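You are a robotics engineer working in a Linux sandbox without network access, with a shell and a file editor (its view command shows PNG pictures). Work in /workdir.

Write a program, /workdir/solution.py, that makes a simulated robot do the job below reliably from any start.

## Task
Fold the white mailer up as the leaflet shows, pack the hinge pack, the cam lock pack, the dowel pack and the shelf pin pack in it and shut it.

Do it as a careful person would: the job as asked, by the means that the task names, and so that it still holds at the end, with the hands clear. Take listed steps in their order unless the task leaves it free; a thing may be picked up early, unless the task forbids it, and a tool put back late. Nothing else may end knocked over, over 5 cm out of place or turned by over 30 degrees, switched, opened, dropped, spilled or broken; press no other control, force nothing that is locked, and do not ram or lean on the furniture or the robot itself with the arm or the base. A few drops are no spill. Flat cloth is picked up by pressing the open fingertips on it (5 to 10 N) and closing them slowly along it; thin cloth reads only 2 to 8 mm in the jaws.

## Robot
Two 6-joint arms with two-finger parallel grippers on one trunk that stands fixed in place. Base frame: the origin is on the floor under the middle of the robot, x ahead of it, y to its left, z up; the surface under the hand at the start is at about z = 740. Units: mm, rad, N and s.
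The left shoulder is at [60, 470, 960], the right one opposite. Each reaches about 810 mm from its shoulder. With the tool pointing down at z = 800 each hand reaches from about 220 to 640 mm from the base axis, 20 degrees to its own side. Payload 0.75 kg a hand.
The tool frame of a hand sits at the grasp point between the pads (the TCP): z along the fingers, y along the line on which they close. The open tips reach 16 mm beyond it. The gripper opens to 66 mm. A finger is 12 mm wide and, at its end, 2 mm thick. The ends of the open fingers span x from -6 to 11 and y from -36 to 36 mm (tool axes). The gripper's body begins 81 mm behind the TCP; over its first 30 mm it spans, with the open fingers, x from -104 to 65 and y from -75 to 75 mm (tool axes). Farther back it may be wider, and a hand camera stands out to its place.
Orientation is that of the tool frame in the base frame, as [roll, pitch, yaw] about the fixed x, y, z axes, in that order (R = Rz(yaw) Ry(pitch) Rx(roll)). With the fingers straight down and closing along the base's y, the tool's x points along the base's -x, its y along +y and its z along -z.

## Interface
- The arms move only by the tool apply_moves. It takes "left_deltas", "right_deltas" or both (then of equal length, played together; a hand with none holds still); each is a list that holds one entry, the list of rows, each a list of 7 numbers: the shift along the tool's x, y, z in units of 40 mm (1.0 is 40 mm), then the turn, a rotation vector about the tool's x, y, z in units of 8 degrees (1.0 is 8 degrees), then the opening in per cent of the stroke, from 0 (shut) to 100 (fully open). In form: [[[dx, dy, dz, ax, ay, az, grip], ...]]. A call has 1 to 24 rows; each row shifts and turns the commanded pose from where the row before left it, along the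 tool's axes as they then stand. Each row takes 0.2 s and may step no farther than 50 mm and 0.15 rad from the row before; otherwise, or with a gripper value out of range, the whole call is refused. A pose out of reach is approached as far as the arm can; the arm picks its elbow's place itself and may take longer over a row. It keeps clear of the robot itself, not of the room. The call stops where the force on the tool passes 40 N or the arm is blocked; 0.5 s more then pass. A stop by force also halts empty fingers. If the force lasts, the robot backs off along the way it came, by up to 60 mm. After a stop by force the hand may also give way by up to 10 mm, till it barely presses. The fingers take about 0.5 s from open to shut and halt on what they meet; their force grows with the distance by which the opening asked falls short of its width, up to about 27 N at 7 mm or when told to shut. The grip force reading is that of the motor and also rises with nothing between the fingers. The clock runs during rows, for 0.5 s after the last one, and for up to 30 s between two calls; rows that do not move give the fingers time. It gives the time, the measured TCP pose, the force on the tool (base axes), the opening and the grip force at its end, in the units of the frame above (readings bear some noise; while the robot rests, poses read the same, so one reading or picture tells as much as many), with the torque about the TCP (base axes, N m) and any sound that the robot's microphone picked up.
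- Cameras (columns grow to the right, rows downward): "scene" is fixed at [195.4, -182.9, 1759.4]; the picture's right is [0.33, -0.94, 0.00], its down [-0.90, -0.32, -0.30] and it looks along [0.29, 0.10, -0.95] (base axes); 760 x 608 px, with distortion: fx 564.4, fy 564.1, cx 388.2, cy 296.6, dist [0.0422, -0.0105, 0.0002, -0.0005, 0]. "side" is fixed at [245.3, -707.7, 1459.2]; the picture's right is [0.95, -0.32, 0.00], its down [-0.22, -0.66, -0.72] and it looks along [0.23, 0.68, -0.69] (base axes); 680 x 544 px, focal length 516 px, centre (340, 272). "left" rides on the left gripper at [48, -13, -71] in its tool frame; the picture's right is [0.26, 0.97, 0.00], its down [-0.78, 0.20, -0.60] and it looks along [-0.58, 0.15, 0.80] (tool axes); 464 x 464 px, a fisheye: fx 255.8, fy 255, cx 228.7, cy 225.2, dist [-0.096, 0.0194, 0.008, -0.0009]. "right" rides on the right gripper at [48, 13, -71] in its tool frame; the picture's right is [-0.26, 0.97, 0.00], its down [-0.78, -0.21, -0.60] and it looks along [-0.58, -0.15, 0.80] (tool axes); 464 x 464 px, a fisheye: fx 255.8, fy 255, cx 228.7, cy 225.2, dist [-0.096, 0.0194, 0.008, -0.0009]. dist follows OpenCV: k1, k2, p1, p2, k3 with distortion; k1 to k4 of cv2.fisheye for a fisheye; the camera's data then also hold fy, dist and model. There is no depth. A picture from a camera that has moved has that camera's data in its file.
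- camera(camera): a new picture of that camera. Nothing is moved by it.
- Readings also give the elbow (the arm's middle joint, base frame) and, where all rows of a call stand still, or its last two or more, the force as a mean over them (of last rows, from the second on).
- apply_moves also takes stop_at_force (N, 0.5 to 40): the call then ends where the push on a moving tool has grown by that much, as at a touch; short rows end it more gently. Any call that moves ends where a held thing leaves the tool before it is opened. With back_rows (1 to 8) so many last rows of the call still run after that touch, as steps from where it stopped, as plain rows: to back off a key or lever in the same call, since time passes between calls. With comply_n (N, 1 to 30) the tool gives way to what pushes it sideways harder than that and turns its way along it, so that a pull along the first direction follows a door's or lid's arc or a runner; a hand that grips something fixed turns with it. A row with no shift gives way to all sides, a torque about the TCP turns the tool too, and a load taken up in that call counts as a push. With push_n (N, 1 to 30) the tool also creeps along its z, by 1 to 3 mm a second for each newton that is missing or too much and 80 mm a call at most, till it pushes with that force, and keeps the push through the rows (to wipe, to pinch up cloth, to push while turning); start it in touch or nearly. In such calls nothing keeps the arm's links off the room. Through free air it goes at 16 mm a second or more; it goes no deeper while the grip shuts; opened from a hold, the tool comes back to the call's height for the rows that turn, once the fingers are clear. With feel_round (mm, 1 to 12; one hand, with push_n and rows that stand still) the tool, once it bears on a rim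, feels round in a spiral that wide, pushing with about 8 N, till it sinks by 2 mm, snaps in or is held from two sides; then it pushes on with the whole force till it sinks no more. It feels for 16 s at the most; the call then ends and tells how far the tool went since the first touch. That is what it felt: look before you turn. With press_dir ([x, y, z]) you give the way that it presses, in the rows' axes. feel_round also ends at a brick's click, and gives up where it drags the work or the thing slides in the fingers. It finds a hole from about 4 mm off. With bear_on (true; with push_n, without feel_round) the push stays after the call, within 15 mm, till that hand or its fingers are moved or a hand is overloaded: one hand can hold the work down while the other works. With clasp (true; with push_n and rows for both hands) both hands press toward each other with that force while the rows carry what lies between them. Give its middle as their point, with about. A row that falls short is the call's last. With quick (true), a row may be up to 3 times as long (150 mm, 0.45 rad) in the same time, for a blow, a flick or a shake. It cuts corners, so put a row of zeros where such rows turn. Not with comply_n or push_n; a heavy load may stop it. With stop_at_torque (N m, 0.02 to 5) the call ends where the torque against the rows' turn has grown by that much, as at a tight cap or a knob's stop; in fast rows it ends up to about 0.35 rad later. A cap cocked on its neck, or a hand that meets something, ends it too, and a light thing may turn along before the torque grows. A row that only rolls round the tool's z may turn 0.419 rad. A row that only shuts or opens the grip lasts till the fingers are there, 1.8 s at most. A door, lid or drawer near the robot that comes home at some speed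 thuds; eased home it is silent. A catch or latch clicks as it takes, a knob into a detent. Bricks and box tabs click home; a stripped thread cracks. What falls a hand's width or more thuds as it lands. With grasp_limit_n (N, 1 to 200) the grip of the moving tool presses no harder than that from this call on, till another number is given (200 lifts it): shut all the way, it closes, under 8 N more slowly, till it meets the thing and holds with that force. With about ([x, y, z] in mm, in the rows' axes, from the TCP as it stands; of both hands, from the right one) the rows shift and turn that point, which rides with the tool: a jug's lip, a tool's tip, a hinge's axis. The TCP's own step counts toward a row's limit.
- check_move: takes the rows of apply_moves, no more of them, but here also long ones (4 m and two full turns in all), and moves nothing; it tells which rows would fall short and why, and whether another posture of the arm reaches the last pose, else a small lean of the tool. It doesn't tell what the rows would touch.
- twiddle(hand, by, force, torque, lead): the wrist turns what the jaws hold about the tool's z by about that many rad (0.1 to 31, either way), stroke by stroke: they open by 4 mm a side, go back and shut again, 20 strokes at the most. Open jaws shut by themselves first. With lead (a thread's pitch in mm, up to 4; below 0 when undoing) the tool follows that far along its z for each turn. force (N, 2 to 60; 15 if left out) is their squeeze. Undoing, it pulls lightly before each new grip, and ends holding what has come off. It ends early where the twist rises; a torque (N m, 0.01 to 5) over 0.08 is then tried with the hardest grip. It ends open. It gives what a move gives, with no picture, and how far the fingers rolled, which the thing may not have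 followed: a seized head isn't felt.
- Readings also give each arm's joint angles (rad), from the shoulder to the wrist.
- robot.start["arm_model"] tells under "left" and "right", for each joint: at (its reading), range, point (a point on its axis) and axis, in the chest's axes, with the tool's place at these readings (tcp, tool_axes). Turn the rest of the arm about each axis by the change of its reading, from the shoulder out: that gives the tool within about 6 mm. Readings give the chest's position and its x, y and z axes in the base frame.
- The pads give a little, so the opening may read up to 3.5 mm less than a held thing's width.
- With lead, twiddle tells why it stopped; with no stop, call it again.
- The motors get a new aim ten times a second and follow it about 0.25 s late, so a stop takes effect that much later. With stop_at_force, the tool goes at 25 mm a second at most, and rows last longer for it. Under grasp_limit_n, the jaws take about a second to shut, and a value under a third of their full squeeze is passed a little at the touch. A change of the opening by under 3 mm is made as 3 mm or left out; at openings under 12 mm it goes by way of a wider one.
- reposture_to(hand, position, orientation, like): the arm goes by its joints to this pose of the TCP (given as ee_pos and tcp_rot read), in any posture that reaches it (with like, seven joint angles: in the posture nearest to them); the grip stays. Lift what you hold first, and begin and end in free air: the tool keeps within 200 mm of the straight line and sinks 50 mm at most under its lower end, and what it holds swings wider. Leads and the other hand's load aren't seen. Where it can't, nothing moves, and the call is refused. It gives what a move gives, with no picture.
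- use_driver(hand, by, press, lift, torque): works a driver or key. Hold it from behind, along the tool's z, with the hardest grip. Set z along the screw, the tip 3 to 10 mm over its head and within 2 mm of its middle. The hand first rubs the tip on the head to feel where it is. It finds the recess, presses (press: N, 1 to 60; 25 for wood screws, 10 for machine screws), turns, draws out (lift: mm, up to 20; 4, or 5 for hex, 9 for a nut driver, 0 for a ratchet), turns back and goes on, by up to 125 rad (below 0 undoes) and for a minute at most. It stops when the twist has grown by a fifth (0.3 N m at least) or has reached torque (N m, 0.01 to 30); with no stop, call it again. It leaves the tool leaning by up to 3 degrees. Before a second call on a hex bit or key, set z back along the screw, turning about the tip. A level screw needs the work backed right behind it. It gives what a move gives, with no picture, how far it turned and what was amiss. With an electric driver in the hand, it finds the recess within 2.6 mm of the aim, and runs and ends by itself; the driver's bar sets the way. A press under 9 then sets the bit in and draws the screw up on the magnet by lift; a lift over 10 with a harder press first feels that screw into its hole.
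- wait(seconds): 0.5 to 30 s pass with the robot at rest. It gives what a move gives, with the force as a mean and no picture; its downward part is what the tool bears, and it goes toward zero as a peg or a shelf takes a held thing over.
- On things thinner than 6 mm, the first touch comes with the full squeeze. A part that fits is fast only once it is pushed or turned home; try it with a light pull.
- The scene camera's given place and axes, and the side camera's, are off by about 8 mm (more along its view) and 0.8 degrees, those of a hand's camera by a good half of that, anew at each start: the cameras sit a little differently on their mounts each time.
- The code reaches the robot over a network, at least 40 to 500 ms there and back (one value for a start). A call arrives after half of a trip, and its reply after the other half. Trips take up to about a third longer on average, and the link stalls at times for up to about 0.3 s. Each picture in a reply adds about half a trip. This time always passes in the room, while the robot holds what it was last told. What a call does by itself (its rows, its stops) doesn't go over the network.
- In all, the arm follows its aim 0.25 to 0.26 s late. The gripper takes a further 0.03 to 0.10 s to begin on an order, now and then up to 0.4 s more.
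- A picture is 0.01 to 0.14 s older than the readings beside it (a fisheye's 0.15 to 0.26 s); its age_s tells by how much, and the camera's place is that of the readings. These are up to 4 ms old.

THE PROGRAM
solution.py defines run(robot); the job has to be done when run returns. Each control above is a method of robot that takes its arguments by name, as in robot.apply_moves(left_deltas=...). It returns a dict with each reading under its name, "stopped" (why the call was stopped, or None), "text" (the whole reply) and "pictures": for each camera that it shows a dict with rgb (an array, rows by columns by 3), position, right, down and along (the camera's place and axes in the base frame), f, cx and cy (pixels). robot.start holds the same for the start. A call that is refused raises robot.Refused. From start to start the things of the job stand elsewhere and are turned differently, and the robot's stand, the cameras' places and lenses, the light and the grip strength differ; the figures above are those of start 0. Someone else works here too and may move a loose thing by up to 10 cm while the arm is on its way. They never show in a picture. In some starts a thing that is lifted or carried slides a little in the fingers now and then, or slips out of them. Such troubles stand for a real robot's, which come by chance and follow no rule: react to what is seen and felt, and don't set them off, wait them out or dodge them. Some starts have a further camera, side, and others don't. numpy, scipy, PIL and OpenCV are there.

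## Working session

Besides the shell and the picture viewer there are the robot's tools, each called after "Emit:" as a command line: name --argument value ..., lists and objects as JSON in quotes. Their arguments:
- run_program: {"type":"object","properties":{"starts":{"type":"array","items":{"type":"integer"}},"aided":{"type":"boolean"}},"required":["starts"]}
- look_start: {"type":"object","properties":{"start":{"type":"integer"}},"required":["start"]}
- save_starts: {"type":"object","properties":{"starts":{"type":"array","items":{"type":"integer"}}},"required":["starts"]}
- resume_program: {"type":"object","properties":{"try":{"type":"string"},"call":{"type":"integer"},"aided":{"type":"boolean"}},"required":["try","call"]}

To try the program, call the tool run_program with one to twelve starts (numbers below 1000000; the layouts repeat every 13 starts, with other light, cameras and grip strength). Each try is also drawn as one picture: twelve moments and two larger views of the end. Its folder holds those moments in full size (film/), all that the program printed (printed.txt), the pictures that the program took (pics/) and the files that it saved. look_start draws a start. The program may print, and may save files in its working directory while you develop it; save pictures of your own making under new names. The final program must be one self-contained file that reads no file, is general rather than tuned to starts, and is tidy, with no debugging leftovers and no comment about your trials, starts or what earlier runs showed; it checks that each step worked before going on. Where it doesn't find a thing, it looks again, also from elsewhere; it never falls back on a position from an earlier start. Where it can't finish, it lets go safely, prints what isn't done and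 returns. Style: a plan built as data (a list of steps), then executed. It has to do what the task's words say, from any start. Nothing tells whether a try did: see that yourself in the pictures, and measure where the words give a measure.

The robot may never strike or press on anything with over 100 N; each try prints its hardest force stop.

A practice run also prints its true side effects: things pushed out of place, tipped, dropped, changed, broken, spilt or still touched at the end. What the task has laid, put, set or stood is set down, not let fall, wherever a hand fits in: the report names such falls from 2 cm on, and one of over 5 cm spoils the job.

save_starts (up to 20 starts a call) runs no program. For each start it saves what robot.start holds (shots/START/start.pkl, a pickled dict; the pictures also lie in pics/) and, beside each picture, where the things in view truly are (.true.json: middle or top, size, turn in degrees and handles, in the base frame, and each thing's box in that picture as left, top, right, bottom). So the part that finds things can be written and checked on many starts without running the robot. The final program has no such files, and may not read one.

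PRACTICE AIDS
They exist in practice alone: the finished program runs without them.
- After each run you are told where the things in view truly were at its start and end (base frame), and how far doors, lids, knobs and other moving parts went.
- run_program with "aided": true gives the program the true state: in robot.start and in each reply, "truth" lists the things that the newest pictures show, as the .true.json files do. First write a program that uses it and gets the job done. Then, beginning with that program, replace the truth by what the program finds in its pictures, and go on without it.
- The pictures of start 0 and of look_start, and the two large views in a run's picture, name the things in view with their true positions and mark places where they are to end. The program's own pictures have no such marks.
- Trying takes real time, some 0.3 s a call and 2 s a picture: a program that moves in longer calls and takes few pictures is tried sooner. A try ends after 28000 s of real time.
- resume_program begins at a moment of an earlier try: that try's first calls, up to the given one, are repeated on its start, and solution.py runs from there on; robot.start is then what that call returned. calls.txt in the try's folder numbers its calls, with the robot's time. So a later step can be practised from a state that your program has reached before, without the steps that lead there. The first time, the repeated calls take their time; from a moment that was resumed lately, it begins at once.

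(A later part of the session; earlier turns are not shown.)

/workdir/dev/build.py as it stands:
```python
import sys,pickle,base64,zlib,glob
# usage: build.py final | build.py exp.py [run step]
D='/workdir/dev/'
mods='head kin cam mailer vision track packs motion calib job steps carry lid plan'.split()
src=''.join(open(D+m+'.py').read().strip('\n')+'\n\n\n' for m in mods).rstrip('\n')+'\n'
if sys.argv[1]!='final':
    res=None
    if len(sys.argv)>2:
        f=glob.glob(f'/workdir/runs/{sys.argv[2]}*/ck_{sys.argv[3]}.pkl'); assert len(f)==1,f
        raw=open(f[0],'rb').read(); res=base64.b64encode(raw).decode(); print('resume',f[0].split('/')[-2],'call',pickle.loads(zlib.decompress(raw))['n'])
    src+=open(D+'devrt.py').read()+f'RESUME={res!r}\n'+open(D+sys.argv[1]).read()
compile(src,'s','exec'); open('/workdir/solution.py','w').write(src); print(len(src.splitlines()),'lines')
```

```bash
cd /workdir; python3 dev/build.py whole.py; cat dev/head.py dev/kin.py dev/cam.py dev/mailer.py
```

```text
2043 lines
"""Folds a roll-end mailer from its flat blank, packs four packs in it and shuts it.

The arms and cameras are first calibrated on the blank. Then the steps of PLAN are carried out one by one; after each
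a jointed model of the mailer is fitted to new pictures, and the step is tried again if its folds are not as they
should be. Lengths are in mm, forces in N, folds in degrees.
"""
import re
from collections import namedtuple
from contextlib import suppress

import cv2
import numpy as np
from scipy.optimize import least_squares
from scipy.spatial.distance import cdist
from scipy.spatial.transform import Rotation as Rot


class Unfinished(Exception):
    """The job cannot go on."""


class Mishap(Exception):
    """A step went wrong and has to be tried again."""

# ---------------------------------------------------------------- geometry
OUT, BACK, UP = np.eye(3)
DOWN = np.diag([-1.0, 1.0, -1.0])


def rz(a):
    c, s = np.cos(a), np.sin(a)
    return np.array([[c, -s, 0], [s, c, 0], [0, 0, 1.0]])


def ry(a):
    c, s = np.cos(a), np.sin(a)
    return np.array([[c, 0, s], [0, 1.0, 0], [-s, 0, c]])


def rx(a):
    c, s = np.cos(a), np.sin(a)
    return np.array([[1.0, 0, 0], [0, c, -s], [0, s, c]])


def rexp(v):
    return cv2.Rodrigues(np.array(v, float))[0]


def rlog(R):
    return Rot.from_matrix(R).as_rotvec()


def unit(v):
    v = np.asarray(v, float)
    return v / np.linalg.norm(v)


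def nudged(pose, x):
    """A pose, shifted by the first three numbers and turned by the next three."""
    return pose[0] + x[:3], rexp(x[3:6]) @ pose[1]


def pose_gap(a, b):
    return np.r_[a[0] - b[0], rlog(a[1] @ b[1].T)]


def aimed(toward, camera_side):
    """Tool axes with the fingers along one direction and the hand camera (tool x) toward another."""
    z = unit(toward)
    x = unit(np.asarray(camera_side, float) - z * np.dot(camera_side, z))
    return np.column_stack([x, np.cross(z, x), z])


def leaning(degrees, toward):
    """The direction from the finger ends to the wrist, so far from upright."""
    a = np.radians(degrees)
    return np.cos(a) * UP + np.sin(a) * unit(toward)


def heading(degrees):
    return rz(np.radians(degrees)) @ OUT


# ---------------------------------------------------------------- the arms' joints
HANDS = ('left', 'right')
OTHER = {'left': 'right', 'right': 'left'}
SIDE = {'left': -1.0, 'right': 1.0}
UPPER_ARM = np.array([59.6, 0.0, 300.0])
FOREARM, HAND = 300.0, 199.8
Q_LOW = np.array([-3.054, -1.815, 0.035, -3.054, -1.832, -3.054])
Q_HIGH = np.array([3.054, 1.221, 3.106, 3.054, 2.199, 3.054])


def shoulder(hand):
    return np.array([60.0, -470.0 * SIDE[hand], 960.0])


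def chain(hand, q):
    """Points on the six joint axes, the axes, and the tool's pose."""
    s = SIDE[hand]
    R1 = rz(s * q[0])
    R2 = R1 @ ry(q[1])
    R3 = R2 @ ry(q[2])
    R4 = R3 @ rz(s * q[3])
    R5 = R4 @ ry(q[4])
    R6 = R5 @ rz(s * q[5])
    S = shoulder(hand)
    E = S + R2 @ UPPER_ARM
    W = E + R3[:, 2] * FOREARM
    points = np.array([S, S, E, W, W, W])
    axes = np.array([s * R1[:, 2], R1[:, 1], R1[:, 1], s * R3[:, 2], R4[:, 1], s * R5[:, 2]])
    return points, axes, W + R6[:, 2] * HAND, R6


def fk(hand, q):
    return chain(hand, q)[2:]


def weight_torques(hand, q):
    """About how hard the arm's own weight loads each joint (N m)."""
    points, axes, p, R = chain(hand, q)
    S, E, W = points[[0, 2, 3]]
    torques = np.zeros(6)
    for mass, middle, joints in ((0.8, S + 0.7 * (E - S), 2), (0.75, E + 0.55 * (W - E), 4), (1.0, p + R @ [-12, 0, -110], 6)):
        torques[:joints] += np.sum(axes * np.cross(middle - points, [0, 0, -0.00981 * mass]), 1)[:joints]
    return torques


def ik(hand, p, R):
    """Elbow-up, wrist-down joint angles for a tool pose (the nearest ones if it is out of reach)."""
    s = SIDE[hand]
    w = np.asarray(p, float) - R[:, 2] * HAND - shoulder(hand)
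    azimuth = np.arctan2(w[1], w[0])
    r, d = np.hypot(w[0], w[1]), np.linalg.norm(w)
    a, bend = np.linalg.norm(UPPER_ARM), np.arctan2(UPPER_ARM[0], UPPER_ARM[2])
    elbow = np.arccos(np.clip((d * d - a * a - FOREARM ** 2) / (2 * a * FOREARM), -1, 1))
    lift = np.arctan2(r, w[2]) - np.arctan2(FOREARM * np.sin(elbow), a + FOREARM * np.cos(elbow)) - bend
    elbow += bend
    M = (rz(azimuth) @ ry(lift + elbow)).T @ R
    return np.array([s * azimuth, lift, elbow, s * np.arctan2(M[1, 2], M[0, 2]),
                     np.arccos(np.clip(M[2, 2], -1, 1)), s * np.arctan2(M[2, 1], -M[2, 0])])


def joints_of(reply, hand):
    return np.delete(np.array(reply[hand + '_joint angles'], float), 2)


def pose_of(reply, hand):
    return (np.array(reply[hand + '_ee_pos'], float),
            Rot.from_euler('xyz', reply[hand + '_tcp_rot']).as_matrix())

# ---------------------------------------------------------------- cameras
class View:
    """A picture with the pose and lens of its camera. clear is 0 where the camera only ever sees its own hand."""

    def __init__(self, picture, pose=None, clear=None):
        self.rgb = picture['rgb']
        self.clear = np.ones(self.rgb.shape[:2], np.float32) if clear is None else clear
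        self.focal = np.array([picture['f'], picture.get('fy', picture['f'])], float)
        self.centre = np.array([picture['cx'], picture['cy']], float)
        self.fisheye = picture.get('model') == 'fisheye'
        self.dist = np.array(picture.get('dist', np.zeros(5)), float)
        if pose is None:
            u, _, vt = np.linalg.svd(np.column_stack([picture['right'], picture['down'], picture['along']]))
            pose = np.array(picture['position'], float), u @ vt
        self.p, self.R = pose

    def project(self, points, pose=None):
        p, R = pose or (self.p, self.R)
        c = (np.asarray(points, float) - p) @ R
        k = self.dist
        if self.fisheye:
            r = np.maximum(np.hypot(c[..., 0], c[..., 1]), 1e-9)
            t = np.minimum(np.arctan2(r, c[..., 2]), 1.6)
            t2 = t * t
            xy = c[..., :2] * (t * (1 + t2 * (k[0] + t2 * (k[1] + t2 * (k[2] + t2 * k[3])))) / r)[..., None]
        else:
            x, y = c[..., 0] / c[..., 2], c[..., 1] / c[..., 2]
            r2 = x * x + y * y
            g = 1 + r2 * (k[0] + r2 * (k[1] + r2 * k[4]))
            xy = np.stack([x * g + 2 * k[2] * x * y + k[3] * (r2 + 2 * x * x),
                           y * g + k[2] * (r2 + 2 * y * y) + 2 * k[3] * x * y], -1)
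        return xy * self.focal + self.centre

    def rays(self, pixels):
        xy = ((np.asarray(pixels, float) - self.centre) / self.focal).reshape(-1, 1, 2)
        if self.fisheye:
            xy = cv2.fisheye.undistortPoints(xy, np.eye(3), self.dist)
        else:
            xy = cv2.undistortPoints(xy, np.eye(3), self.dist)
        d = np.column_stack([xy.reshape(-1, 2), np.ones(len(xy))]) @ self.R.T
        return d / np.linalg.norm(d, axis=1, keepdims=True)

    def on_plane(self, pixels, z):
        d = self.rays(pixels)
        return self.p + d * ((z - self.p[2]) / d[:, 2:])


def pixels_at(image, uv):
    if not uv.size:
        return np.zeros(uv.shape[:-1] + image.shape[2:])
    flat = uv.reshape(-1, uv.shape[-2], 2).astype(np.float32)
    return cv2.remap(image, flat[..., 0], flat[..., 1], cv2.INTER_LINEAR).reshape(uv.shape[:-1] + image.shape[2:])


def clear_of_hand(views):
    """What is dark in all of a hand camera's pictures is the hand itself."""
    light = np.max([cv2.blur(view.rgb.max(2), (3, 3)) / np.percentile(view.rgb.max(2), 70) for view in views], 0)
    hand = cv2.morphologyEx((light < 0.45).astype(np.uint8), cv2.MORPH_CLOSE, np.ones((9, 9), np.uint8))
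    return 1 - cv2.dilate(hand, np.ones((11, 11), np.uint8)).astype(np.float32)

# ---------------------------------------------------------------- the mailer
# Blank coordinates: origin in the middle of the bottom, x to the right, y toward the lid, z up
# from the card's middle plane. Only the right half is listed; the left one is its mirror image.

TABLE = 740.0
CARD = 2.8
HALF_OUTLINE = np.array([
    (0, -104.5), (5.5, -106), (9.3, -110), (10.5, -115), (95, -115), (95, -113.5), (122, -111),
    (147, -97.5), (147, -62), (144, -59.5), (147, -57.5), (157.5, -57.5), (157.5, -54), (221, -50.5),
    (221, 50.5), (157.5, 54), (157.5, 57.5), (147, 57.5), (144, 59.5), (147, 62), (147, 97.5),
    (122, 111), (97, 113.5), (97, 119), (108, 125), (122, 141), (137, 166), (137, 201), (88, 218.5),
    (88, 225), (82.5, 225), (82.5, 255), (80, 266), (71, 274.5), (60, 277), (0, 277)], float)
SLOTS = [np.array([(88.7, y - 11.7), (88.7, y + 11.7), (93.3, y + 11.7), (93.3, y - 11.7), (88.7, y - 11.7)])
         for y in (-30, 30)]


def mirrored(half):
    return list(half) + [(-x, y) for x, y in half[::-1]]


def make_panels():
    """name: (parent, point on the crease, direction away from the crease, corners)."""
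    panels = {
        'bottom': (None, (0, 0), (0, 1), mirrored([(98.2, -56.6), (98.2, 56.6)])),
        'front': ('bottom', (0, -56.6), (0, -1), mirrored([(95, -115), (95, -56.6)])),
        'back': ('bottom', (0, 56.6), (0, 1), mirrored([(95, 56.6), (95, 115.3)])),
        'lid': ('back', (0, 115.3), (0, 1), mirrored([(87.5, 115.3), (87.5, 225.5)])),
        'flap': ('lid', (0, 225.5), (0, 1), mirrored([(82.5, 225.5), (82.5, 255), (80, 266), (71, 274.5), (60, 277)])),
    }
    for side, s in (('left', -1), ('right', 1)):
        for name, parent, x, corners in (
                ('front ear', 'front', 95, [(95, -113.5), (122, -111), (147, -97.5), (147, -62), (144, -59.5), (95, -58.5)]),
                ('back ear', 'back', 95, [(95, 58.5), (144, 59.5), (147, 62), (147, 97.5), (122, 111), (95, 113.5)]),
                ('outer', 'bottom', 98.2, [(98.2, -57.5), (157.5, -57.5), (157.5, 57.5), (98.2, 57.5)]),
                ('top', side + ' outer', 157.5, [(157.5, -54), (164.4, -53.6), (164.4, 53.6), (157.5, 54)]),
                ('inner', side + ' top', 164.4, [(164.4, -53.6), (221, -50.5), (221, 50.5), (164.4, 53.6)]),
                ('wing', 'lid', 87.5, [(87.5, 117), (97, 119), (108, 125), (122, 141), (137, 166), (137, 201), (87.5, 218.5)])):
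            panels[side + ' ' + name] = (parent, (s * x, 0), (s, 0), [(s * u, v) for u, v in corners[::s]])
    return panels


PANELS = make_panels()


class Mailer:
    """Where the mailer lies and how far each crease is folded (degrees)."""

    def __init__(self, x, y, yaw, folds=None):
        self.x, self.y, self.yaw = x, y, yaw
        self.folds = {**dict.fromkeys(PANELS, 0.0), **(folds or {})}

    def folded(self, folds):
        return Mailer(self.x, self.y, self.yaw, {**self.folds, **folds})

    def lies_at(self, other, mm, degrees):
        return np.hypot(self.x - other.x, self.y - other.y) <= mm and abs(self.yaw - other.yaw) <= np.radians(degrees)

    def frames(self):
        """For each panel, the shift and turn that take blank coordinates on it to the room."""
        frames = {'bottom': (np.array([self.x, self.y, TABLE + CARD / 2]), rz(self.yaw))}
        for panel, (parent, (u, v), (du, dv), _) in list(PANELS.items())[1:]:
            p, R = frames[parent]
            turn, crease = rexp(np.radians(self.folds[panel]) * np.array([dv, -du, 0.0])), np.array([u, v, 0.0])
            frames[panel] = p + R @ (crease - turn @ crease), R @ turn
        return frames

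    def frame(self, panel='bottom'):
        return self.frames()[panel]

    def at(self, point, panel='bottom'):
        p, R = self.frame(panel)
        return p + np.asarray(point, float) @ R.T

    def along(self, direction, panel='bottom'):
        return np.asarray(direction, float) @ self.frame(panel)[1].T


def outline_samples(step=5.0):
    """Points along the flat blank's cut edges, with their outward normals."""
    points, normals = [], []
    for line in [HALF_OUTLINE] + SLOTS:
        for a, b in zip(line[:-1], line[1:]):
            length = np.linalg.norm(b - a)
            if length < 5:
                continue
            t = (b - a) / length
            for u in np.linspace(0, length, max(1, int((length - 3) / step)) + 2)[1:-1]:
                for s in (1, -1):
                    points.append([s * (a[0] + t[0] * u), a[1] + t[1] * u, CARD / 2])
                    normals.append([s * t[1], -t[0], 0])
    return np.array(points), np.array(normals)
```

Emit:
run_program --starts '[43,44,45,46,47,48,49,50]' --aided true

```text
start 43: the program ran to its end; ended at 1145 s after 418 calls; force stops 0; side effects: none; picture: runs/083_start43/film.png
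truly, at the start (base frame, mm): white mailer middle [330.0, 42.0, 741.0], turned -86.0 degrees; hinge pack middle [310.0, 368.0, 751.0], turned -146.0 degrees; white mailer inside top [334.0, 42.0, 743.0], turned -86.0 degrees; cam lock pack middle [442.0, 282.0, 749.0], turned 2.0 degrees; dowel pack middle [369.0, -250.0, 749.0], turned 126.0 degrees; shelf pin pack middle [506.0, -282.0, 748.0], turned -17.0 degrees; white mailer right wall top middle [341.0, -118.0, 741.0], turned to 0.0 degrees (shut 90.0, open 0.0); white mailer right outer wall middle [339.0, -86.0, 741.0], turned to -0.0 degrees (shut 90.0, open 0.0); white mailer right inner wall middle [343.0, -151.0, 741.0], turned to 0.0 degrees (shut 90.0, open 0.0); white mailer right front ear middle [254.0, -83.0, 741.0], turned to -0.0 degrees (shut 90.0, open 0.0); white mailer right back ear middle [423.0, -72.0, 741.0], turned to 0.0 degrees (shut 90.0, open 0.0); white mailer left outer wall middle [321.0, 170.0, 741.0], turned to -0.0 degrees (shut 90.0, open 0.0); white mailer left wall top middle [319.0, 203.0, 741.0], turned to 0.0 degrees (shut 90.0, open 0.0); white mailer left inner wall middle [317.0, 235.0, 741.0], turned to 0.0 degrees (shut 90.0, open 0.0); white mailer left front ear middle [238.0, 156.0, 741.0], turned to -0.0 degrees (shut 90.0, open 0.0); white mailer left back ear middle [406.0, 168.0, 741.0], turned to 0.0 degrees (shut 90.0, open 0.0)
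truly, at the end (base frame, mm): white mailer middle [378.0, -2.0, 741.0], turned -90.0 degrees; hinge pack middle [379.0, 28.0, 754.0], turned 0.0 degrees; white mailer inside top [382.0, -2.0, 743.0], turned -90.0 degrees; cam lock pack middle [380.0, 28.0, 774.0], turned 178.0 degrees; dowel pack middle [384.0, -35.0, 752.0], turned 1.0 degrees; shelf pin pack middle [382.0, -38.0, 769.0], turned 0.0 degrees; white mailer left wall top middle [378.0, 93.0, 800.0], turned to 91.1 degrees (shut 90.0, open 0.0); white mailer right wall top middle [377.0, -98.0, 800.0], turned to 91.7 degrees (shut 90.0, open 0.0); white mailer left outer wall middle [378.0, 96.0, 771.0], turned to 89.5 degrees (shut 90.0, open 0.0); white mailer left front ear middle [346.0, 93.0, 770.0], turned to 89.5 degrees (shut 90.0, open 0.0); white mailer right outer wall middle [377.0, -101.0, 771.0], turned to 89.5 degrees (shut 90.0, open 0.0); white mailer right front ear middle [345.0, -97.0, 770.0], turned to 89.5 degrees (shut 90.0, open 0.0); white mailer left inner wall middle [378.0, 89.0, 771.0], turned to 88.2 degrees (shut 90.0, open 0.0); white mailer left lid wing middle [379.0, 83.0, 777.0], turned to 94.4 degrees (shut 90.0, open 0.0); white mailer right inner wall middle [377.0, -94.0, 771.0], turned to 87.6 degrees (shut 90.0, open 0.0); white mailer right lid wing middle [378.0, -88.0, 777.0], turned to 93.8 degrees (shut 90.0, open 0.0)
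truly, parts that move: white mailer right wall top turns from 90 (shut) to 0 (open) degrees: 0 at the start, 0 to 97.9 on the way, 91.7 at the end; white mailer right outer wall turns from 90 (shut) to 0 (open) degrees: -0 at the start, -0 to 90.4 on the way, 89.5 at the end; white mailer right inner wall turns from 90 (shut) to 0 (open) degrees: 0 at the start, 0 to 108.1 on the way, 87.6 at the end; white mailer right front ear turns from 90 (shut) to 0 (open) degrees: -0 at the start, -20.5 to 139.4 on the way, 89.5 at the end; white mailer right back ear turns from 90 (shut) to 0 (open) degrees: 0 at the start, -1.1 to 135.5 on the way, 89.5 at the end; white mailer left outer wall turns from 90 (shut) to 0 (open) degrees: -0 at the start, -0.3 to 90.5 on the way, 89.5 at the end; white mailer left wall top turns from 90 (shut) to 0 (open) degrees: 0 at the start, -0.9 to 98.3 on the way, 91.1 at the end; white mailer left inner wall turns from 90 (shut) to 0 (open) degrees: 0 at the start, 0 to 109.1 on the way, 88.2 at the end
@18 press the lid shut: call 418, 1145 s, attempts 1

start 44: the program ran to its end; ended at 1212 s after 431 calls; force stops 0; side effects: none; picture: runs/083_start44/film.png
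truly, at the start (base frame, mm): white mailer middle [366.0, 0.0, 741.0], turned -57.0 degrees; hinge pack middle [447.0, 283.0, 751.0], turned 172.0 degrees; white mailer inside top [369.0, 2.0, 743.0], turned -57.0 degrees; cam lock pack middle [416.0, 372.0, 749.0], turned -59.0 degrees; dowel pack middle [467.0, -376.0, 749.0], turned 127.0 degrees; shelf pin pack middle [529.0, -250.0, 748.0], turned 14.0 degrees; white mailer right front ear middle [360.0, -147.0, 741.0], turned to -0.0 degrees (shut 90.0, open 0.0); white mailer right outer wall middle [435.0, -108.0, 741.0], turned to -0.0 degrees (shut 90.0, open 0.0); white mailer right wall top middle [453.0, -135.0, 741.0], turned to 0.0 degrees (shut 90.0, open 0.0); white mailer right inner wall middle [471.0, -162.0, 741.0], turned to 0.0 degrees (shut 90.0, open 0.0); white mailer front wall middle [294.0, -47.0, 741.0], turned to 0.0 degrees (shut 90.0, open 0.0); white mailer right back ear middle [502.0, -55.0, 741.0], turned to 0.0 degrees (shut 90.0, open 0.0); white mailer back wall middle [438.0, 47.0, 741.0], turned to -0.0 degrees (shut 90.0, open 0.0); white mailer left back ear middle [371.0, 146.0, 741.0], turned to 0.0 degrees (shut 90.0, open 0.0); white mailer left wall top middle [278.0, 134.0, 741.0], turned to 0.0 degrees (shut 90.0, open 0.0); white mailer left inner wall middle [260.0, 161.0, 741.0], turned to 0.0 degrees (shut 90.0, open 0.0)
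truly, at the end (base frame, mm): white mailer middle [373.0, -2.0, 741.0], turned -89.0 degrees; hinge pack middle [371.0, 30.0, 754.0], turned 0.0 degrees; white mailer inside top [377.0, -2.0, 743.0], turned -89.0 degrees; cam lock pack middle [372.0, 30.0, 774.0], turned 179.0 degrees; dowel pack middle [377.0, -34.0, 752.0], turned 1.0 degrees; shelf pin pack middle [377.0, -35.0, 769.0], turned 1.0 degrees; white mailer left wall top middle [372.0, 94.0, 801.0], turned to 88.5 degrees (shut 90.0, open 0.0); white mailer right wall top middle [374.0, -97.0, 800.0], turned to 91.4 degrees (shut 90.0, open 0.0); white mailer left outer wall middle [372.0, 97.0, 771.0], turned to 89.5 degrees (shut 90.0, open 0.0); white mailer left front ear middle [340.0, 93.0, 770.0], turned to 89.5 degrees (shut 90.0, open 0.0); white mailer right outer wall middle [374.0, -100.0, 771.0], turned to 89.5 degrees (shut 90.0, open 0.0); white mailer right front ear middle [342.0, -97.0, 770.0], turned to 89.5 degrees (shut 90.0, open 0.0); white mailer left inner wall middle [372.0, 90.0, 772.0], turned to 90.8 degrees (shut 90.0, open 0.0); white mailer left lid wing middle [373.0, 85.0, 777.0], turned to 92.2 degrees (shut 90.0, open 0.0); white mailer right inner wall middle [374.0, -93.0, 771.0], turned to 87.9 degrees (shut 90.0, open 0.0); white mailer right lid wing middle [374.0, -86.0, 777.0], turned to 96.6 degrees (shut 90.0, open 0.0)
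truly, parts that move: white mailer right front ear turns from 90 (shut) to 0 (open) degrees: -0 at the start, -17.5 to 139.3 on the way, 89.5 at the end; white mailer right outer wall turns from 90 (shut) to 0 (open) degrees: -0 at the start, -0 to 90.4 on the way, 89.5 at the end; white mailer right wall top turns from 90 (shut) to 0 (open) degrees: 0 at the start, 0 to 98.8 on the way, 91.4 at the end; white mailer right inner wall turns from 90 (shut) to 0 (open) degrees: 0 at the start, 0 to 107.2 on the way, 87.9 at the end; white mailer front wall turns from 90 (shut) to 0 (open) degrees: 0 at the start, 0 to 142.6 on the way, 89.1 at the end; white mailer right back ear turns from 90 (shut) to 0 (open) degrees: 0 at the start, -1.1 to 136.6 on the way, 89.5 at the end; white mailer back wall turns from 90 (shut) to 0 (open) degrees: -0 at the start, -0 to 91.3 on the way, 91.3 at the end; white mailer left back ear turns from 90 (shut) to 0 (open) degrees: 0 at the start, -7.6 to 128.7 on the way, 89.7 at the end
@18 press the lid shut: call 431, 1211 s, attempts 1

start 45: the program ran to its end; ended at 1212 s after 404 calls; force stops 0; side effects: none; picture: runs/083_start45/film.png
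truly, at the start (base frame, mm): white mailer middle [357.0, -32.0, 741.0], turned -115.0 degrees; hinge pack middle [526.0, 344.0, 751.0], turned -166.0 degrees; white mailer inside top [361.0, -34.0, 743.0], turned -115.0 degrees; cam lock pack middle [401.0, 339.0, 749.0], turned 7.0 degrees; dowel pack middle [488.0, -304.0, 749.0], turned -102.0 degrees; shelf pin pack middle [260.0, -329.0, 748.0], turned 141.0 degrees; white mailer left front ear middle [332.0, 112.0, 741.0], turned to -0.0 degrees (shut 90.0, open 0.0); white mailer left outer wall middle [412.0, 84.0, 741.0], turned to -0.0 degrees (shut 90.0, open 0.0); white mailer left wall top middle [426.0, 113.0, 741.0], turned to 0.0 degrees (shut 90.0, open 0.0); white mailer left inner wall middle [440.0, 142.0, 741.0], turned to 0.0 degrees (shut 90.0, open 0.0); white mailer front wall middle [280.0, 5.0, 741.0], turned to 0.0 degrees (shut 90.0, open 0.0); white mailer left back ear middle [485.0, 40.0, 741.0], turned to 0.0 degrees (shut 90.0, open 0.0); white mailer back wall middle [435.0, -69.0, 741.0], turned to -0.0 degrees (shut 90.0, open 0.0); white mailer right front ear middle [229.0, -104.0, 741.0], turned to -0.0 degrees (shut 90.0, open 0.0); white mailer right outer wall middle [302.0, -148.0, 741.0], turned to -0.0 degrees (shut 90.0, open 0.0); white mailer right wall top middle [288.0, -177.0, 741.0], turned to 0.0 degrees (shut 90.0, open 0.0)
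truly, at the end (base frame, mm): white mailer middle [376.0, 1.0, 741.0], turned -90.0 degrees; hinge pack middle [379.0, 31.0, 754.0], turned -180.0 degrees; white mailer inside top [380.0, 0.0, 743.0], turned -90.0 degrees; dowel pack middle [377.0, -31.0, 752.0], turned 0.0 degrees; shelf pin pack middle [373.0, -29.0, 769.0], turned 0.0 degrees; white mailer right wall top middle [375.0, -95.0, 800.0], turned to 93.5 degrees (shut 90.0, open 0.0); white mailer left wall top middle [376.0, 96.0, 801.0], turned to 90.1 degrees (shut 90.0, open 0.0); white mailer right outer wall middle [375.0, -98.0, 771.0], turned to 89.5 degrees (shut 90.0, open 0.0); white mailer right front ear middle [343.0, -94.0, 770.0], turned to 89.5 degrees (shut 90.0, open 0.0); white mailer left outer wall middle [376.0, 99.0, 771.0], turned to 89.5 degrees (shut 90.0, open 0.0); white mailer left front ear middle [344.0, 96.0, 770.0], turned to 89.5 degrees (shut 90.0, open 0.0); white mailer right inner wall middle [375.0, -91.0, 771.0], turned to 85.8 degrees (shut 90.0, open 0.0); white mailer left inner wall middle [376.0, 92.0, 771.0], turned to 89.2 degrees (shut 90.0, open 0.0); white mailer right lid wing middle [376.0, -85.0, 777.0], turned to 93.9 degrees (shut 90.0, open 0.0); white mailer left lid wing middle [377.0, 85.0, 777.0], turned to 96.0 degrees (shut 90.0, open 0.0); white mailer right back ear middle [406.0, -95.0, 769.0], turned to 89.5 degrees (shut 90.0, open 0.0)
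truly, parts that move: white mailer left front ear turns from 90 (shut) to 0 (open) degrees: -0 at the start, -37.9 to 140.4 on the way, 89.5 at the end; white mailer left outer wall turns from 90 (shut) to 0 (open) degrees: -0 at the start, -0.4 to 90.4 on the way, 89.5 at the end; white mailer left wall top turns from 90 (shut) to 0 (open) degrees: 0 at the start, -0.7 to 98.5 on the way, 90.1 at the end; white mailer left inner wall turns from 90 (shut) to 0 (open) degrees: 0 at the start, 0 to 109.5 on the way, 89.2 at the end; white mailer front wall turns from 90 (shut) to 0 (open) degrees: 0 at the start, 0 to 143.3 on the way, 89.4 at the end; white mailer left back ear turns from 90 (shut) to 0 (open) degrees: 0 at the start, -7.8 to 134.8 on the way, 89.5 at the end; white mailer back wall turns from 90 (shut) to 0 (open) degrees: -0 at the start, -0 to 91.3 on the way, 91 at the end; white mailer right front ear turns from 90 (shut) to 0 (open) degrees: -0 at the start, -19.3 to 140.9 on the way, 89.5 at the end
@18 press the lid shut: call 404, 1210 s, attempts 1

start 46: the program ran to its end; ended at 1210 s after 414 calls; force stops 0; side effects: none; picture: runs/083_start46/film.png
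truly, at the start (base frame, mm): white mailer middle [331.0, -77.0, 741.0], turned -79.0 degrees; hinge pack middle [374.0, 339.0, 751.0], turned 109.0 degrees; white mailer inside top [335.0, -76.0, 743.0], turned -79.0 degrees; cam lock pack middle [455.0, 289.0, 749.0], turned 99.0 degrees; dowel pack middle [312.0, -379.0, 749.0], turned -11.0 degrees; shelf pin pack middle [449.0, -321.0, 748.0], turned -158.0 degrees; white mailer left inner wall middle [293.0, 112.0, 741.0], turned to 0.0 degrees (shut 90.0, open 0.0); white mailer left wall top middle [299.0, 80.0, 741.0], turned to 0.0 degrees (shut 90.0, open 0.0); white mailer left outer wall middle [305.0, 48.0, 741.0], turned to -0.0 degrees (shut 90.0, open 0.0); white mailer left back ear middle [390.0, 57.0, 741.0], turned to 0.0 degrees (shut 90.0, open 0.0); white mailer left front ear middle [224.0, 24.0, 741.0], turned to -0.0 degrees (shut 90.0, open 0.0); white mailer right outer wall middle [356.0, -203.0, 741.0], turned to -0.0 degrees (shut 90.0, open 0.0); white mailer left lid wing middle [477.0, 63.0, 741.0], turned to 0.0 degrees (shut 90.0, open 0.0); white mailer right front ear middle [271.0, -211.0, 741.0], turned to -0.0 degrees (shut 90.0, open 0.0); white mailer front wall middle [247.0, -94.0, 741.0], turned to 0.0 degrees (shut 90.0, open 0.0); white mailer right wall top middle [362.0, -235.0, 741.0], turned to 0.0 degrees (shut 90.0, open 0.0)
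truly, at the end (base frame, mm): white mailer middle [384.0, 2.0, 741.0], turned -90.0 degrees; dowel pack middle [392.0, -31.0, 752.0], turned 179.0 degrees; shelf pin pack middle [392.0, -28.0, 769.0], turned 1.0 degrees; white mailer left wall top middle [384.0, 97.0, 800.0], turned to 93.5 degrees (shut 90.0, open 0.0); white mailer right wall top middle [384.0, -93.0, 800.0], turned to 90.5 degrees (shut 90.0, open 0.0); white mailer left outer wall middle [384.0, 100.0, 771.0], turned to 89.5 degrees (shut 90.0, open 0.0); white mailer right outer wall middle [384.0, -97.0, 771.0], turned to 89.5 degrees (shut 90.0, open 0.0); white mailer left front ear middle [352.0, 97.0, 770.0], turned to 89.5 degrees (shut 90.0, open 0.0); white mailer right front ear middle [352.0, -93.0, 770.0], turned to 89.5 degrees (shut 90.0, open 0.0); white mailer left inner wall middle [384.0, 93.0, 771.0], turned to 85.8 degrees (shut 90.0, open 0.0); white mailer right inner wall middle [384.0, -90.0, 771.0], turned to 88.8 degrees (shut 90.0, open 0.0); white mailer left lid wing middle [385.0, 87.0, 777.0], turned to 95.4 degrees (shut 90.0, open 0.0); white mailer right lid wing middle [384.0, -83.0, 777.0], turned to 94.5 degrees (shut 90.0, open 0.0); white mailer left back ear middle [415.0, 97.0, 769.0], turned to 89.5 degrees (shut 90.0, open 0.0); white mailer right back ear middle [415.0, -93.0, 769.0], turned to 89.5 degrees (shut 90.0, open 0.0); white mailer lid middle [385.0, 2.0, 799.0], turned to 90.7 degrees (shut 90.0, open 0.0)
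truly, parts that move: white mailer left inner wall turns from 90 (shut) to 0 (open) degrees: 0 at the start, 0 to 109.4 on the way, 85.8 at the end; white mailer left wall top turns from 90 (shut) to 0 (open) degrees: 0 at the start, -0.7 to 97.3 on the way, 93.5 at the end; white mailer left outer wall turns from 90 (shut) to 0 (open) degrees: -0 at the start, -0.1 to 90.4 on the way, 89.5 at the end; white mailer left back ear turns from 90 (shut) to 0 (open) degrees: 0 at the start, -7.5 to 134 on the way, 89.5 at the end; white mailer left front ear turns from 90 (shut) to 0 (open) degrees: -0 at the start, -40.5 to 137.2 on the way, 89.5 at the end; white mailer right outer wall turns from 90 (shut) to 0 (open) degrees: -0 at the start, -0 to 90.4 on the way, 89.5 at the end; white mailer left lid wing turns from 90 (shut) to 0 (open) degrees: 0 at the start, 0 to 162 on the way, 95.4 at the end; white mailer right front ear turns from 90 (shut) to 0 (open) degrees: -0 at the start, -16.8 to 139.6 on the way, 89.5 at the end
@18 press the lid shut: call 414, 1208 s, attempts 1

start 47: the program ran to its end; ended at 1129 s after 416 calls; force stops 0; side effects: none; picture: runs/083_start47/film.png
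truly, at the start (base frame, mm): white mailer middle [311.0, 79.0, 741.0], turned -127.0 degrees; hinge pack middle [431.0, 451.0, 751.0], turned -54.0 degrees; white mailer inside top [314.0, 77.0, 743.0], turned -127.0 degrees; cam lock pack middle [458.0, 341.0, 749.0], turned 115.0 degrees; dowel pack middle [369.0, -223.0, 749.0], turned 82.0 degrees; shelf pin pack middle [522.0, -258.0, 748.0], turned 5.0 degrees; white mailer right back ear middle [307.0, -67.0, 741.0], turned to 0.0 degrees (shut 90.0, open 0.0); white mailer right lid wing middle [383.0, -110.0, 741.0], turned to 0.0 degrees (shut 90.0, open 0.0); white mailer back wall middle [380.0, 28.0, 741.0], turned to -0.0 degrees (shut 90.0, open 0.0); white mailer lid middle [447.0, -22.0, 741.0], turned to -0.0 degrees (shut 90.0, open 0.0); white mailer right outer wall middle [234.0, -24.0, 741.0], turned to -0.0 degrees (shut 90.0, open 0.0); white mailer right wall top middle [215.0, -50.0, 741.0], turned to 0.0 degrees (shut 90.0, open 0.0); white mailer right inner wall middle [195.0, -76.0, 741.0], turned to 0.0 degrees (shut 90.0, open 0.0); white mailer left front ear middle [314.0, 226.0, 741.0], turned to -0.0 degrees (shut 90.0, open 0.0); white mailer tuck flap middle [512.0, -70.0, 741.0], turned to -0.0 degrees (shut 90.0, open 0.0); white mailer left wall top middle [406.0, 208.0, 741.0], turned to 0.0 degrees (shut 90.0, open 0.0)
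truly, at the end (base frame, mm): white mailer middle [369.0, 3.0, 741.0], turned -90.0 degrees; hinge pack middle [370.0, 32.0, 754.0], turned -180.0 degrees; white mailer inside top [373.0, 3.0, 743.0], turned -90.0 degrees; cam lock pack middle [370.0, 35.0, 774.0], turned -1.0 degrees; dowel pack middle [368.0, -28.0, 752.0], turned 1.0 degrees; shelf pin pack middle [370.0, -25.0, 769.0], turned 1.0 degrees; white mailer left wall top middle [368.0, 98.0, 801.0], turned to 90.2 degrees (shut 90.0, open 0.0); white mailer right wall top middle [369.0, -92.0, 800.0], turned to 90.5 degrees (shut 90.0, open 0.0); white mailer left outer wall middle [368.0, 101.0, 771.0], turned to 89.5 degrees (shut 90.0, open 0.0); white mailer left front ear middle [337.0, 98.0, 770.0], turned to 89.5 degrees (shut 90.0, open 0.0); white mailer right outer wall middle [369.0, -96.0, 771.0], turned to 89.5 degrees (shut 90.0, open 0.0); white mailer right front ear middle [337.0, -92.0, 770.0], turned to 89.5 degrees (shut 90.0, open 0.0); white mailer left inner wall middle [368.0, 94.0, 771.0], turned to 89.1 degrees (shut 90.0, open 0.0); white mailer left lid wing middle [369.0, 89.0, 777.0], turned to 93.6 degrees (shut 90.0, open 0.0); white mailer right inner wall middle [369.0, -89.0, 771.0], turned to 88.8 degrees (shut 90.0, open 0.0); white mailer right lid wing middle [369.0, -82.0, 777.0], turned to 94.9 degrees (shut 90.0, open 0.0)
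truly, parts that move: white mailer right back ear turns from 90 (shut) to 0 (open) degrees: 0 at the start, -1.1 to 132.8 on the way, 89.5 at the end; white mailer right lid wing turns from 90 (shut) to 0 (open) degrees: 0 at the start, 0 to 161.5 on the way, 94.9 at the end; white mailer back wall turns from 90 (shut) to 0 (open) degrees: -0 at the start, -0 to 91.3 on the way, 91 at the end; white mailer lid turns from 90 (shut) to 0 (open) degrees: -0 at the start, -10.3 to 91.4 on the way, 91.4 at the end; white mailer right outer wall turns from 90 (shut) to 0 (open) degrees: -0 at the start, -0 to 90.4 on the way, 89.5 at the end; white mailer right wall top turns from 90 (shut) to 0 (open) degrees: 0 at the start, 0 to 99.2 on the way, 90.5 at the end; white mailer right inner wall turns from 90 (shut) to 0 (open) degrees: 0 at the start, 0 to 109.3 on the way, 88.8 at the end; white mailer left front ear turns from 90 (shut) to 0 (open) degrees: -0 at the start, -39.7 to 136.4 on the way, 89.5 at the end
@18 press the lid shut: call 416, 1128 s, attempts 1

start 48: the program ran to its end; ended at 1107 s after 396 calls; force stops 0; side effects: none; picture: runs/083_start48/film.png
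truly, at the start (base frame, mm): white mailer middle [355.0, 50.0, 741.0], turned -94.0 degrees; hinge pack middle [574.0, 369.0, 751.0], turned -149.0 degrees; white mailer inside top [359.0, 50.0, 743.0], turned -94.0 degrees; cam lock pack middle [476.0, 402.0, 749.0], turned 91.0 degrees; dowel pack middle [315.0, -303.0, 749.0], turned 132.0 degrees; shelf pin pack middle [462.0, -208.0, 748.0], turned 160.0 degrees; white mailer right outer wall middle [346.0, -78.0, 741.0], turned to -0.0 degrees (shut 90.0, open 0.0); white mailer right wall top middle [344.0, -110.0, 741.0], turned to 0.0 degrees (shut 90.0, open 0.0); white mailer right inner wall middle [342.0, -143.0, 741.0], turned to 0.0 degrees (shut 90.0, open 0.0); white mailer right front ear middle [262.0, -63.0, 741.0], turned to -0.0 degrees (shut 90.0, open 0.0); white mailer right back ear middle [431.0, -76.0, 741.0], turned to 0.0 degrees (shut 90.0, open 0.0); white mailer front wall middle [270.0, 56.0, 741.0], turned to 0.0 degrees (shut 90.0, open 0.0); white mailer back wall middle [441.0, 44.0, 741.0], turned to -0.0 degrees (shut 90.0, open 0.0); white mailer right lid wing middle [518.0, -71.0, 741.0], turned to 0.0 degrees (shut 90.0, open 0.0); white mailer left inner wall middle [369.0, 243.0, 741.0], turned to 0.0 degrees (shut 90.0, open 0.0); white mailer left wall top middle [367.0, 211.0, 741.0], turned to 0.0 degrees (shut 90.0, open 0.0)
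truly, at the end (base frame, mm): white mailer middle [373.0, 0.0, 741.0], turned -90.0 degrees; hinge pack middle [379.0, 31.0, 754.0], turned -180.0 degrees; white mailer inside top [377.0, 0.0, 743.0], turned -90.0 degrees; cam lock pack middle [375.0, 31.0, 774.0], turned 0.0 degrees; shelf pin pack middle [376.0, -35.0, 769.0], turned -180.0 degrees; white mailer right wall top middle [373.0, -95.0, 800.0], turned to 90.8 degrees (shut 90.0, open 0.0); white mailer left wall top middle [372.0, 96.0, 800.0], turned to 93.2 degrees (shut 90.0, open 0.0); white mailer right outer wall middle [373.0, -98.0, 771.0], turned to 89.5 degrees (shut 90.0, open 0.0); white mailer left outer wall middle [372.0, 99.0, 771.0], turned to 89.5 degrees (shut 90.0, open 0.0); white mailer right front ear middle [341.0, -95.0, 770.0], turned to 89.5 degrees (shut 90.0, open 0.0); white mailer left front ear middle [341.0, 96.0, 770.0], turned to 89.5 degrees (shut 90.0, open 0.0); white mailer right inner wall middle [373.0, -91.0, 771.0], turned to 88.5 degrees (shut 90.0, open 0.0); white mailer left inner wall middle [372.0, 92.0, 771.0], turned to 86.1 degrees (shut 90.0, open 0.0); white mailer right lid wing middle [373.0, -86.0, 777.0], turned to 92.5 degrees (shut 90.0, open 0.0); white mailer left lid wing middle [373.0, 85.0, 777.0], turned to 95.2 degrees (shut 90.0, open 0.0); white mailer right back ear middle [404.0, -95.0, 769.0], turned to 89.5 degrees (shut 90.0, open 0.0)
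truly, parts that move: white mailer right outer wall turns from 90 (shut) to 0 (open) degrees: -0 at the start, -0 to 90.4 on the way, 89.5 at the end; white mailer right wall top turns from 90 (shut) to 0 (open) degrees: 0 at the start, 0 to 97.7 on the way, 90.8 at the end; white mailer right inner wall turns from 90 (shut) to 0 (open) degrees: 0 at the start, 0 to 109.7 on the way, 88.5 at the end; white mailer right front ear turns from 90 (shut) to 0 (open) degrees: -0 at the start, -19 to 136.7 on the way, 89.5 at the end; white mailer right back ear turns from 90 (shut) to 0 (open) degrees: 0 at the start, -1 to 132.2 on the way, 89.5 at the end; white mailer front wall turns from 90 (shut) to 0 (open) degrees: 0 at the start, 0 to 143.2 on the way, 89.2 at the end; white mailer back wall turns from 90 (shut) to 0 (open) degrees: -0 at the start, -0 to 91.3 on the way, 91.2 at the end; white mailer right lid wing turns from 90 (shut) to 0 (open) degrees: 0 at the start, 0 to 157.4 on the way, 92.5 at the end
@18 press the lid shut: call 396, 1106 s, attempts 1

start 49: the program ran to its end; ended at 1148 s after 417 calls; force stops 0; side effects: none; picture: runs/083_start49/film.png
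truly, at the start (base frame, mm): white mailer middle [369.0, 10.0, 741.0], turned -57.0 degrees; hinge pack middle [669.0, 235.0, 751.0], turned -156.0 degrees; white mailer inside top [372.0, 12.0, 743.0], turned -57.0 degrees; cam lock pack middle [550.0, 311.0, 749.0], turned -87.0 degrees; dowel pack middle [435.0, -266.0, 749.0], turned 14.0 degrees; shelf pin pack middle [444.0, -342.0, 748.0], turned -43.0 degrees; white mailer left lid wing middle [454.0, 194.0, 741.0], turned to 0.0 degrees (shut 90.0, open 0.0); white mailer left back ear middle [375.0, 156.0, 741.0], turned to 0.0 degrees (shut 90.0, open 0.0); white mailer lid middle [512.0, 102.0, 741.0], turned to -0.0 degrees (shut 90.0, open 0.0); white mailer tuck flap middle [580.0, 146.0, 741.0], turned to -0.0 degrees (shut 90.0, open 0.0); white mailer back wall middle [441.0, 56.0, 741.0], turned to -0.0 degrees (shut 90.0, open 0.0); white mailer left wall top middle [282.0, 145.0, 741.0], turned to 0.0 degrees (shut 90.0, open 0.0); white mailer left outer wall middle [300.0, 118.0, 741.0], turned to -0.0 degrees (shut 90.0, open 0.0); white mailer left inner wall middle [264.0, 172.0, 741.0], turned to 0.0 degrees (shut 90.0, open 0.0); white mailer front wall middle [297.0, -36.0, 741.0], turned to 0.0 degrees (shut 90.0, open 0.0); white mailer right front ear middle [362.0, -137.0, 741.0], turned to -0.0 degrees (shut 90.0, open 0.0)
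truly, at the end (base frame, mm): white mailer middle [374.0, 1.0, 741.0], turned -90.0 degrees; hinge pack middle [379.0, 33.0, 754.0], turned -180.0 degrees; white mailer inside top [378.0, 1.0, 743.0], turned -90.0 degrees; cam lock pack middle [375.0, 36.0, 774.0], turned 179.0 degrees; dowel pack middle [377.0, -33.0, 752.0], turned 1.0 degrees; shelf pin pack middle [376.0, -34.0, 769.0], turned -180.0 degrees; white mailer left wall top middle [374.0, 96.0, 801.0], turned to 90.1 degrees (shut 90.0, open 0.0); white mailer right wall top middle [373.0, -94.0, 801.0], turned to 90.4 degrees (shut 90.0, open 0.0); white mailer left outer wall middle [374.0, 100.0, 771.0], turned to 89.5 degrees (shut 90.0, open 0.0); white mailer right outer wall middle [373.0, -97.0, 771.0], turned to 89.5 degrees (shut 90.0, open 0.0); white mailer right front ear middle [341.0, -94.0, 770.0], turned to 89.5 degrees (shut 90.0, open 0.0); white mailer left inner wall middle [374.0, 93.0, 771.0], turned to 89.2 degrees (shut 90.0, open 0.0); white mailer right inner wall middle [373.0, -90.0, 771.0], turned to 88.9 degrees (shut 90.0, open 0.0); white mailer left lid wing middle [375.0, 86.0, 777.0], turned to 94.8 degrees (shut 90.0, open 0.0); white mailer right lid wing middle [374.0, -84.0, 777.0], turned to 95.6 degrees (shut 90.0, open 0.0); white mailer left back ear middle [405.0, 96.0, 769.0], turned to 89.5 degrees (shut 90.0, open 0.0)
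truly, parts that move: white mailer left lid wing turns from 90 (shut) to 0 (open) degrees: 0 at the start, 0 to 161.3 on the way, 94.8 at the end; white mailer left back ear turns from 90 (shut) to 0 (open) degrees: 0 at the start, -7.6 to 135.4 on the way, 89.5 at the end; white mailer lid turns from 90 (shut) to 0 (open) degrees: -0 at the start, -10 to 91.3 on the way, 91.3 at the end; white mailer tuck flap turns from 90 (shut) to 0 (open) degrees: -0 at the start, -0 to 120.3 on the way, 88.3 at the end; white mailer back wall turns from 90 (shut) to 0 (open) degrees: -0 at the start, -0 to 91.3 on the way, 91 at the end; white mailer left wall top turns from 90 (shut) to 0 (open) degrees: 0 at the start, -0.8 to 97.9 on the way, 90.1 at the end; white mailer left outer wall turns from 90 (shut) to 0 (open) degrees: -0 at the start, -0.2 to 90.5 on the way, 89.5 at the end; white mailer left inner wall turns from 90 (shut) to 0 (open) degrees: 0 at the start, 0 to 108.8 on the way, 89.2 at the end
@18 press the lid shut: call 417, 1147 s, attempts 1

start 50: the program ran to its end; ended at 1225 s after 414 calls; force stops 0; side effects: none; picture: runs/083_start50/film.png
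truly, at the start (base frame, mm): white mailer middle [318.0, 57.0, 741.0], turned -115.0 degrees; hinge pack middle [585.0, 296.0, 751.0], turned -37.0 degrees; white mailer inside top [322.0, 56.0, 743.0], turned -115.0 degrees; cam lock pack middle [372.0, 356.0, 749.0], turned 152.0 degrees; dowel pack middle [240.0, -283.0, 749.0], turned 128.0 degrees; shelf pin pack middle [572.0, -230.0, 748.0], turned -81.0 degrees; white mailer left inner wall middle [400.0, 232.0, 741.0], turned to 0.0 degrees (shut 90.0, open 0.0); white mailer left wall top middle [386.0, 203.0, 741.0], turned to 0.0 degrees (shut 90.0, open 0.0); white mailer left outer wall middle [372.0, 173.0, 741.0], turned to -0.0 degrees (shut 90.0, open 0.0); white mailer left front ear middle [292.0, 202.0, 741.0], turned to -0.0 degrees (shut 90.0, open 0.0); white mailer left back ear middle [445.0, 130.0, 741.0], turned to 0.0 degrees (shut 90.0, open 0.0); white mailer right wall top middle [250.0, -88.0, 741.0], turned to 0.0 degrees (shut 90.0, open 0.0); white mailer right outer wall middle [264.0, -59.0, 741.0], turned to -0.0 degrees (shut 90.0, open 0.0); white mailer right inner wall middle [236.0, -118.0, 741.0], turned to 0.0 degrees (shut 90.0, open 0.0); white mailer right back ear middle [344.0, -87.0, 741.0], turned to 0.0 degrees (shut 90.0, open 0.0); white mailer right front ear middle [190.0, -15.0, 741.0], turned to -0.0 degrees (shut 90.0, open 0.0)
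truly, at the end (base frame, mm): white mailer middle [373.0, 4.0, 741.0], turned -90.0 degrees; hinge pack middle [376.0, 35.0, 754.0], turned 2.0 degrees; white mailer inside top [377.0, 4.0, 743.0], turned -90.0 degrees; cam lock pack middle [372.0, 35.0, 774.0], turned 1.0 degrees; dowel pack middle [377.0, -29.0, 752.0], turned 0.0 degrees; shelf pin pack middle [376.0, -29.0, 769.0], turned -180.0 degrees; white mailer right wall top middle [374.0, -91.0, 801.0], turned to 90.4 degrees (shut 90.0, open 0.0); white mailer left wall top middle [372.0, 99.0, 800.0], turned to 90.6 degrees (shut 90.0, open 0.0); white mailer right outer wall middle [374.0, -95.0, 771.0], turned to 89.5 degrees (shut 90.0, open 0.0); white mailer left outer wall middle [372.0, 102.0, 771.0], turned to 89.5 degrees (shut 90.0, open 0.0); white mailer right front ear middle [342.0, -91.0, 770.0], turned to 89.5 degrees (shut 90.0, open 0.0); white mailer left front ear middle [340.0, 99.0, 770.0], turned to 89.5 degrees (shut 90.0, open 0.0); white mailer right inner wall middle [374.0, -87.0, 771.0], turned to 88.9 degrees (shut 90.0, open 0.0); white mailer left inner wall middle [372.0, 95.0, 771.0], turned to 88.7 degrees (shut 90.0, open 0.0); white mailer left lid wing middle [373.0, 89.0, 777.0], turned to 94.9 degrees (shut 90.0, open 0.0); white mailer right lid wing middle [374.0, -80.0, 777.0], turned to 97.9 degrees (shut 90.0, open 0.0)
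truly, parts that move: white mailer left inner wall turns from 90 (shut) to 0 (open) degrees: 0 at the start, 0 to 109.2 on the way, 88.7 at the end; white mailer left wall top turns from 90 (shut) to 0 (open) degrees: 0 at the start, -0.9 to 98.2 on the way, 90.6 at the end; white mailer left outer wall turns from 90 (shut) to 0 (open) degrees: -0 at the start, -0.4 to 90.4 on the way, 89.5 at the end; white mailer left front ear turns from 90 (shut) to 0 (open) degrees: -0 at the start, -41.2 to 136.9 on the way, 89.5 at the end; white mailer left back ear turns from 90 (shut) to 0 (open) degrees: 0 at the start, -8.3 to 135 on the way, 89.5 at the end; white mailer right wall top turns from 90 (shut) to 0 (open) degrees: 0 at the start, 0 to 98.2 on the way, 90.4 at the end; white mailer right outer wall turns from 90 (shut) to 0 (open) degrees: -0 at the start, -0 to 90.4 on the way, 89.5 at the end; white mailer right inner wall turns from 90 (shut) to 0 (open) degrees: 0 at the start, 0 to 108.4 on the way, 88.9 at the end
@18 press the lid shut: call 414, 1223 s, attempts 1
```

```bash
cd /workdir; for s in 43 44 45 46 47 48 49 50; do echo "== $s"; grep -E "^@|Mishap|again|Not done|folded" runs/083_start$s/printed.txt | grep -v "attempts 1$" | head -10; done; tail -8 runs/083_start46/printed.txt | cut -c1-400
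```

```text
== 43
== 44
== 45
== 46
== 47
== 48
== 49
== 50
@18 press the lid shut: call 414, 1208 s, attempts 1
```

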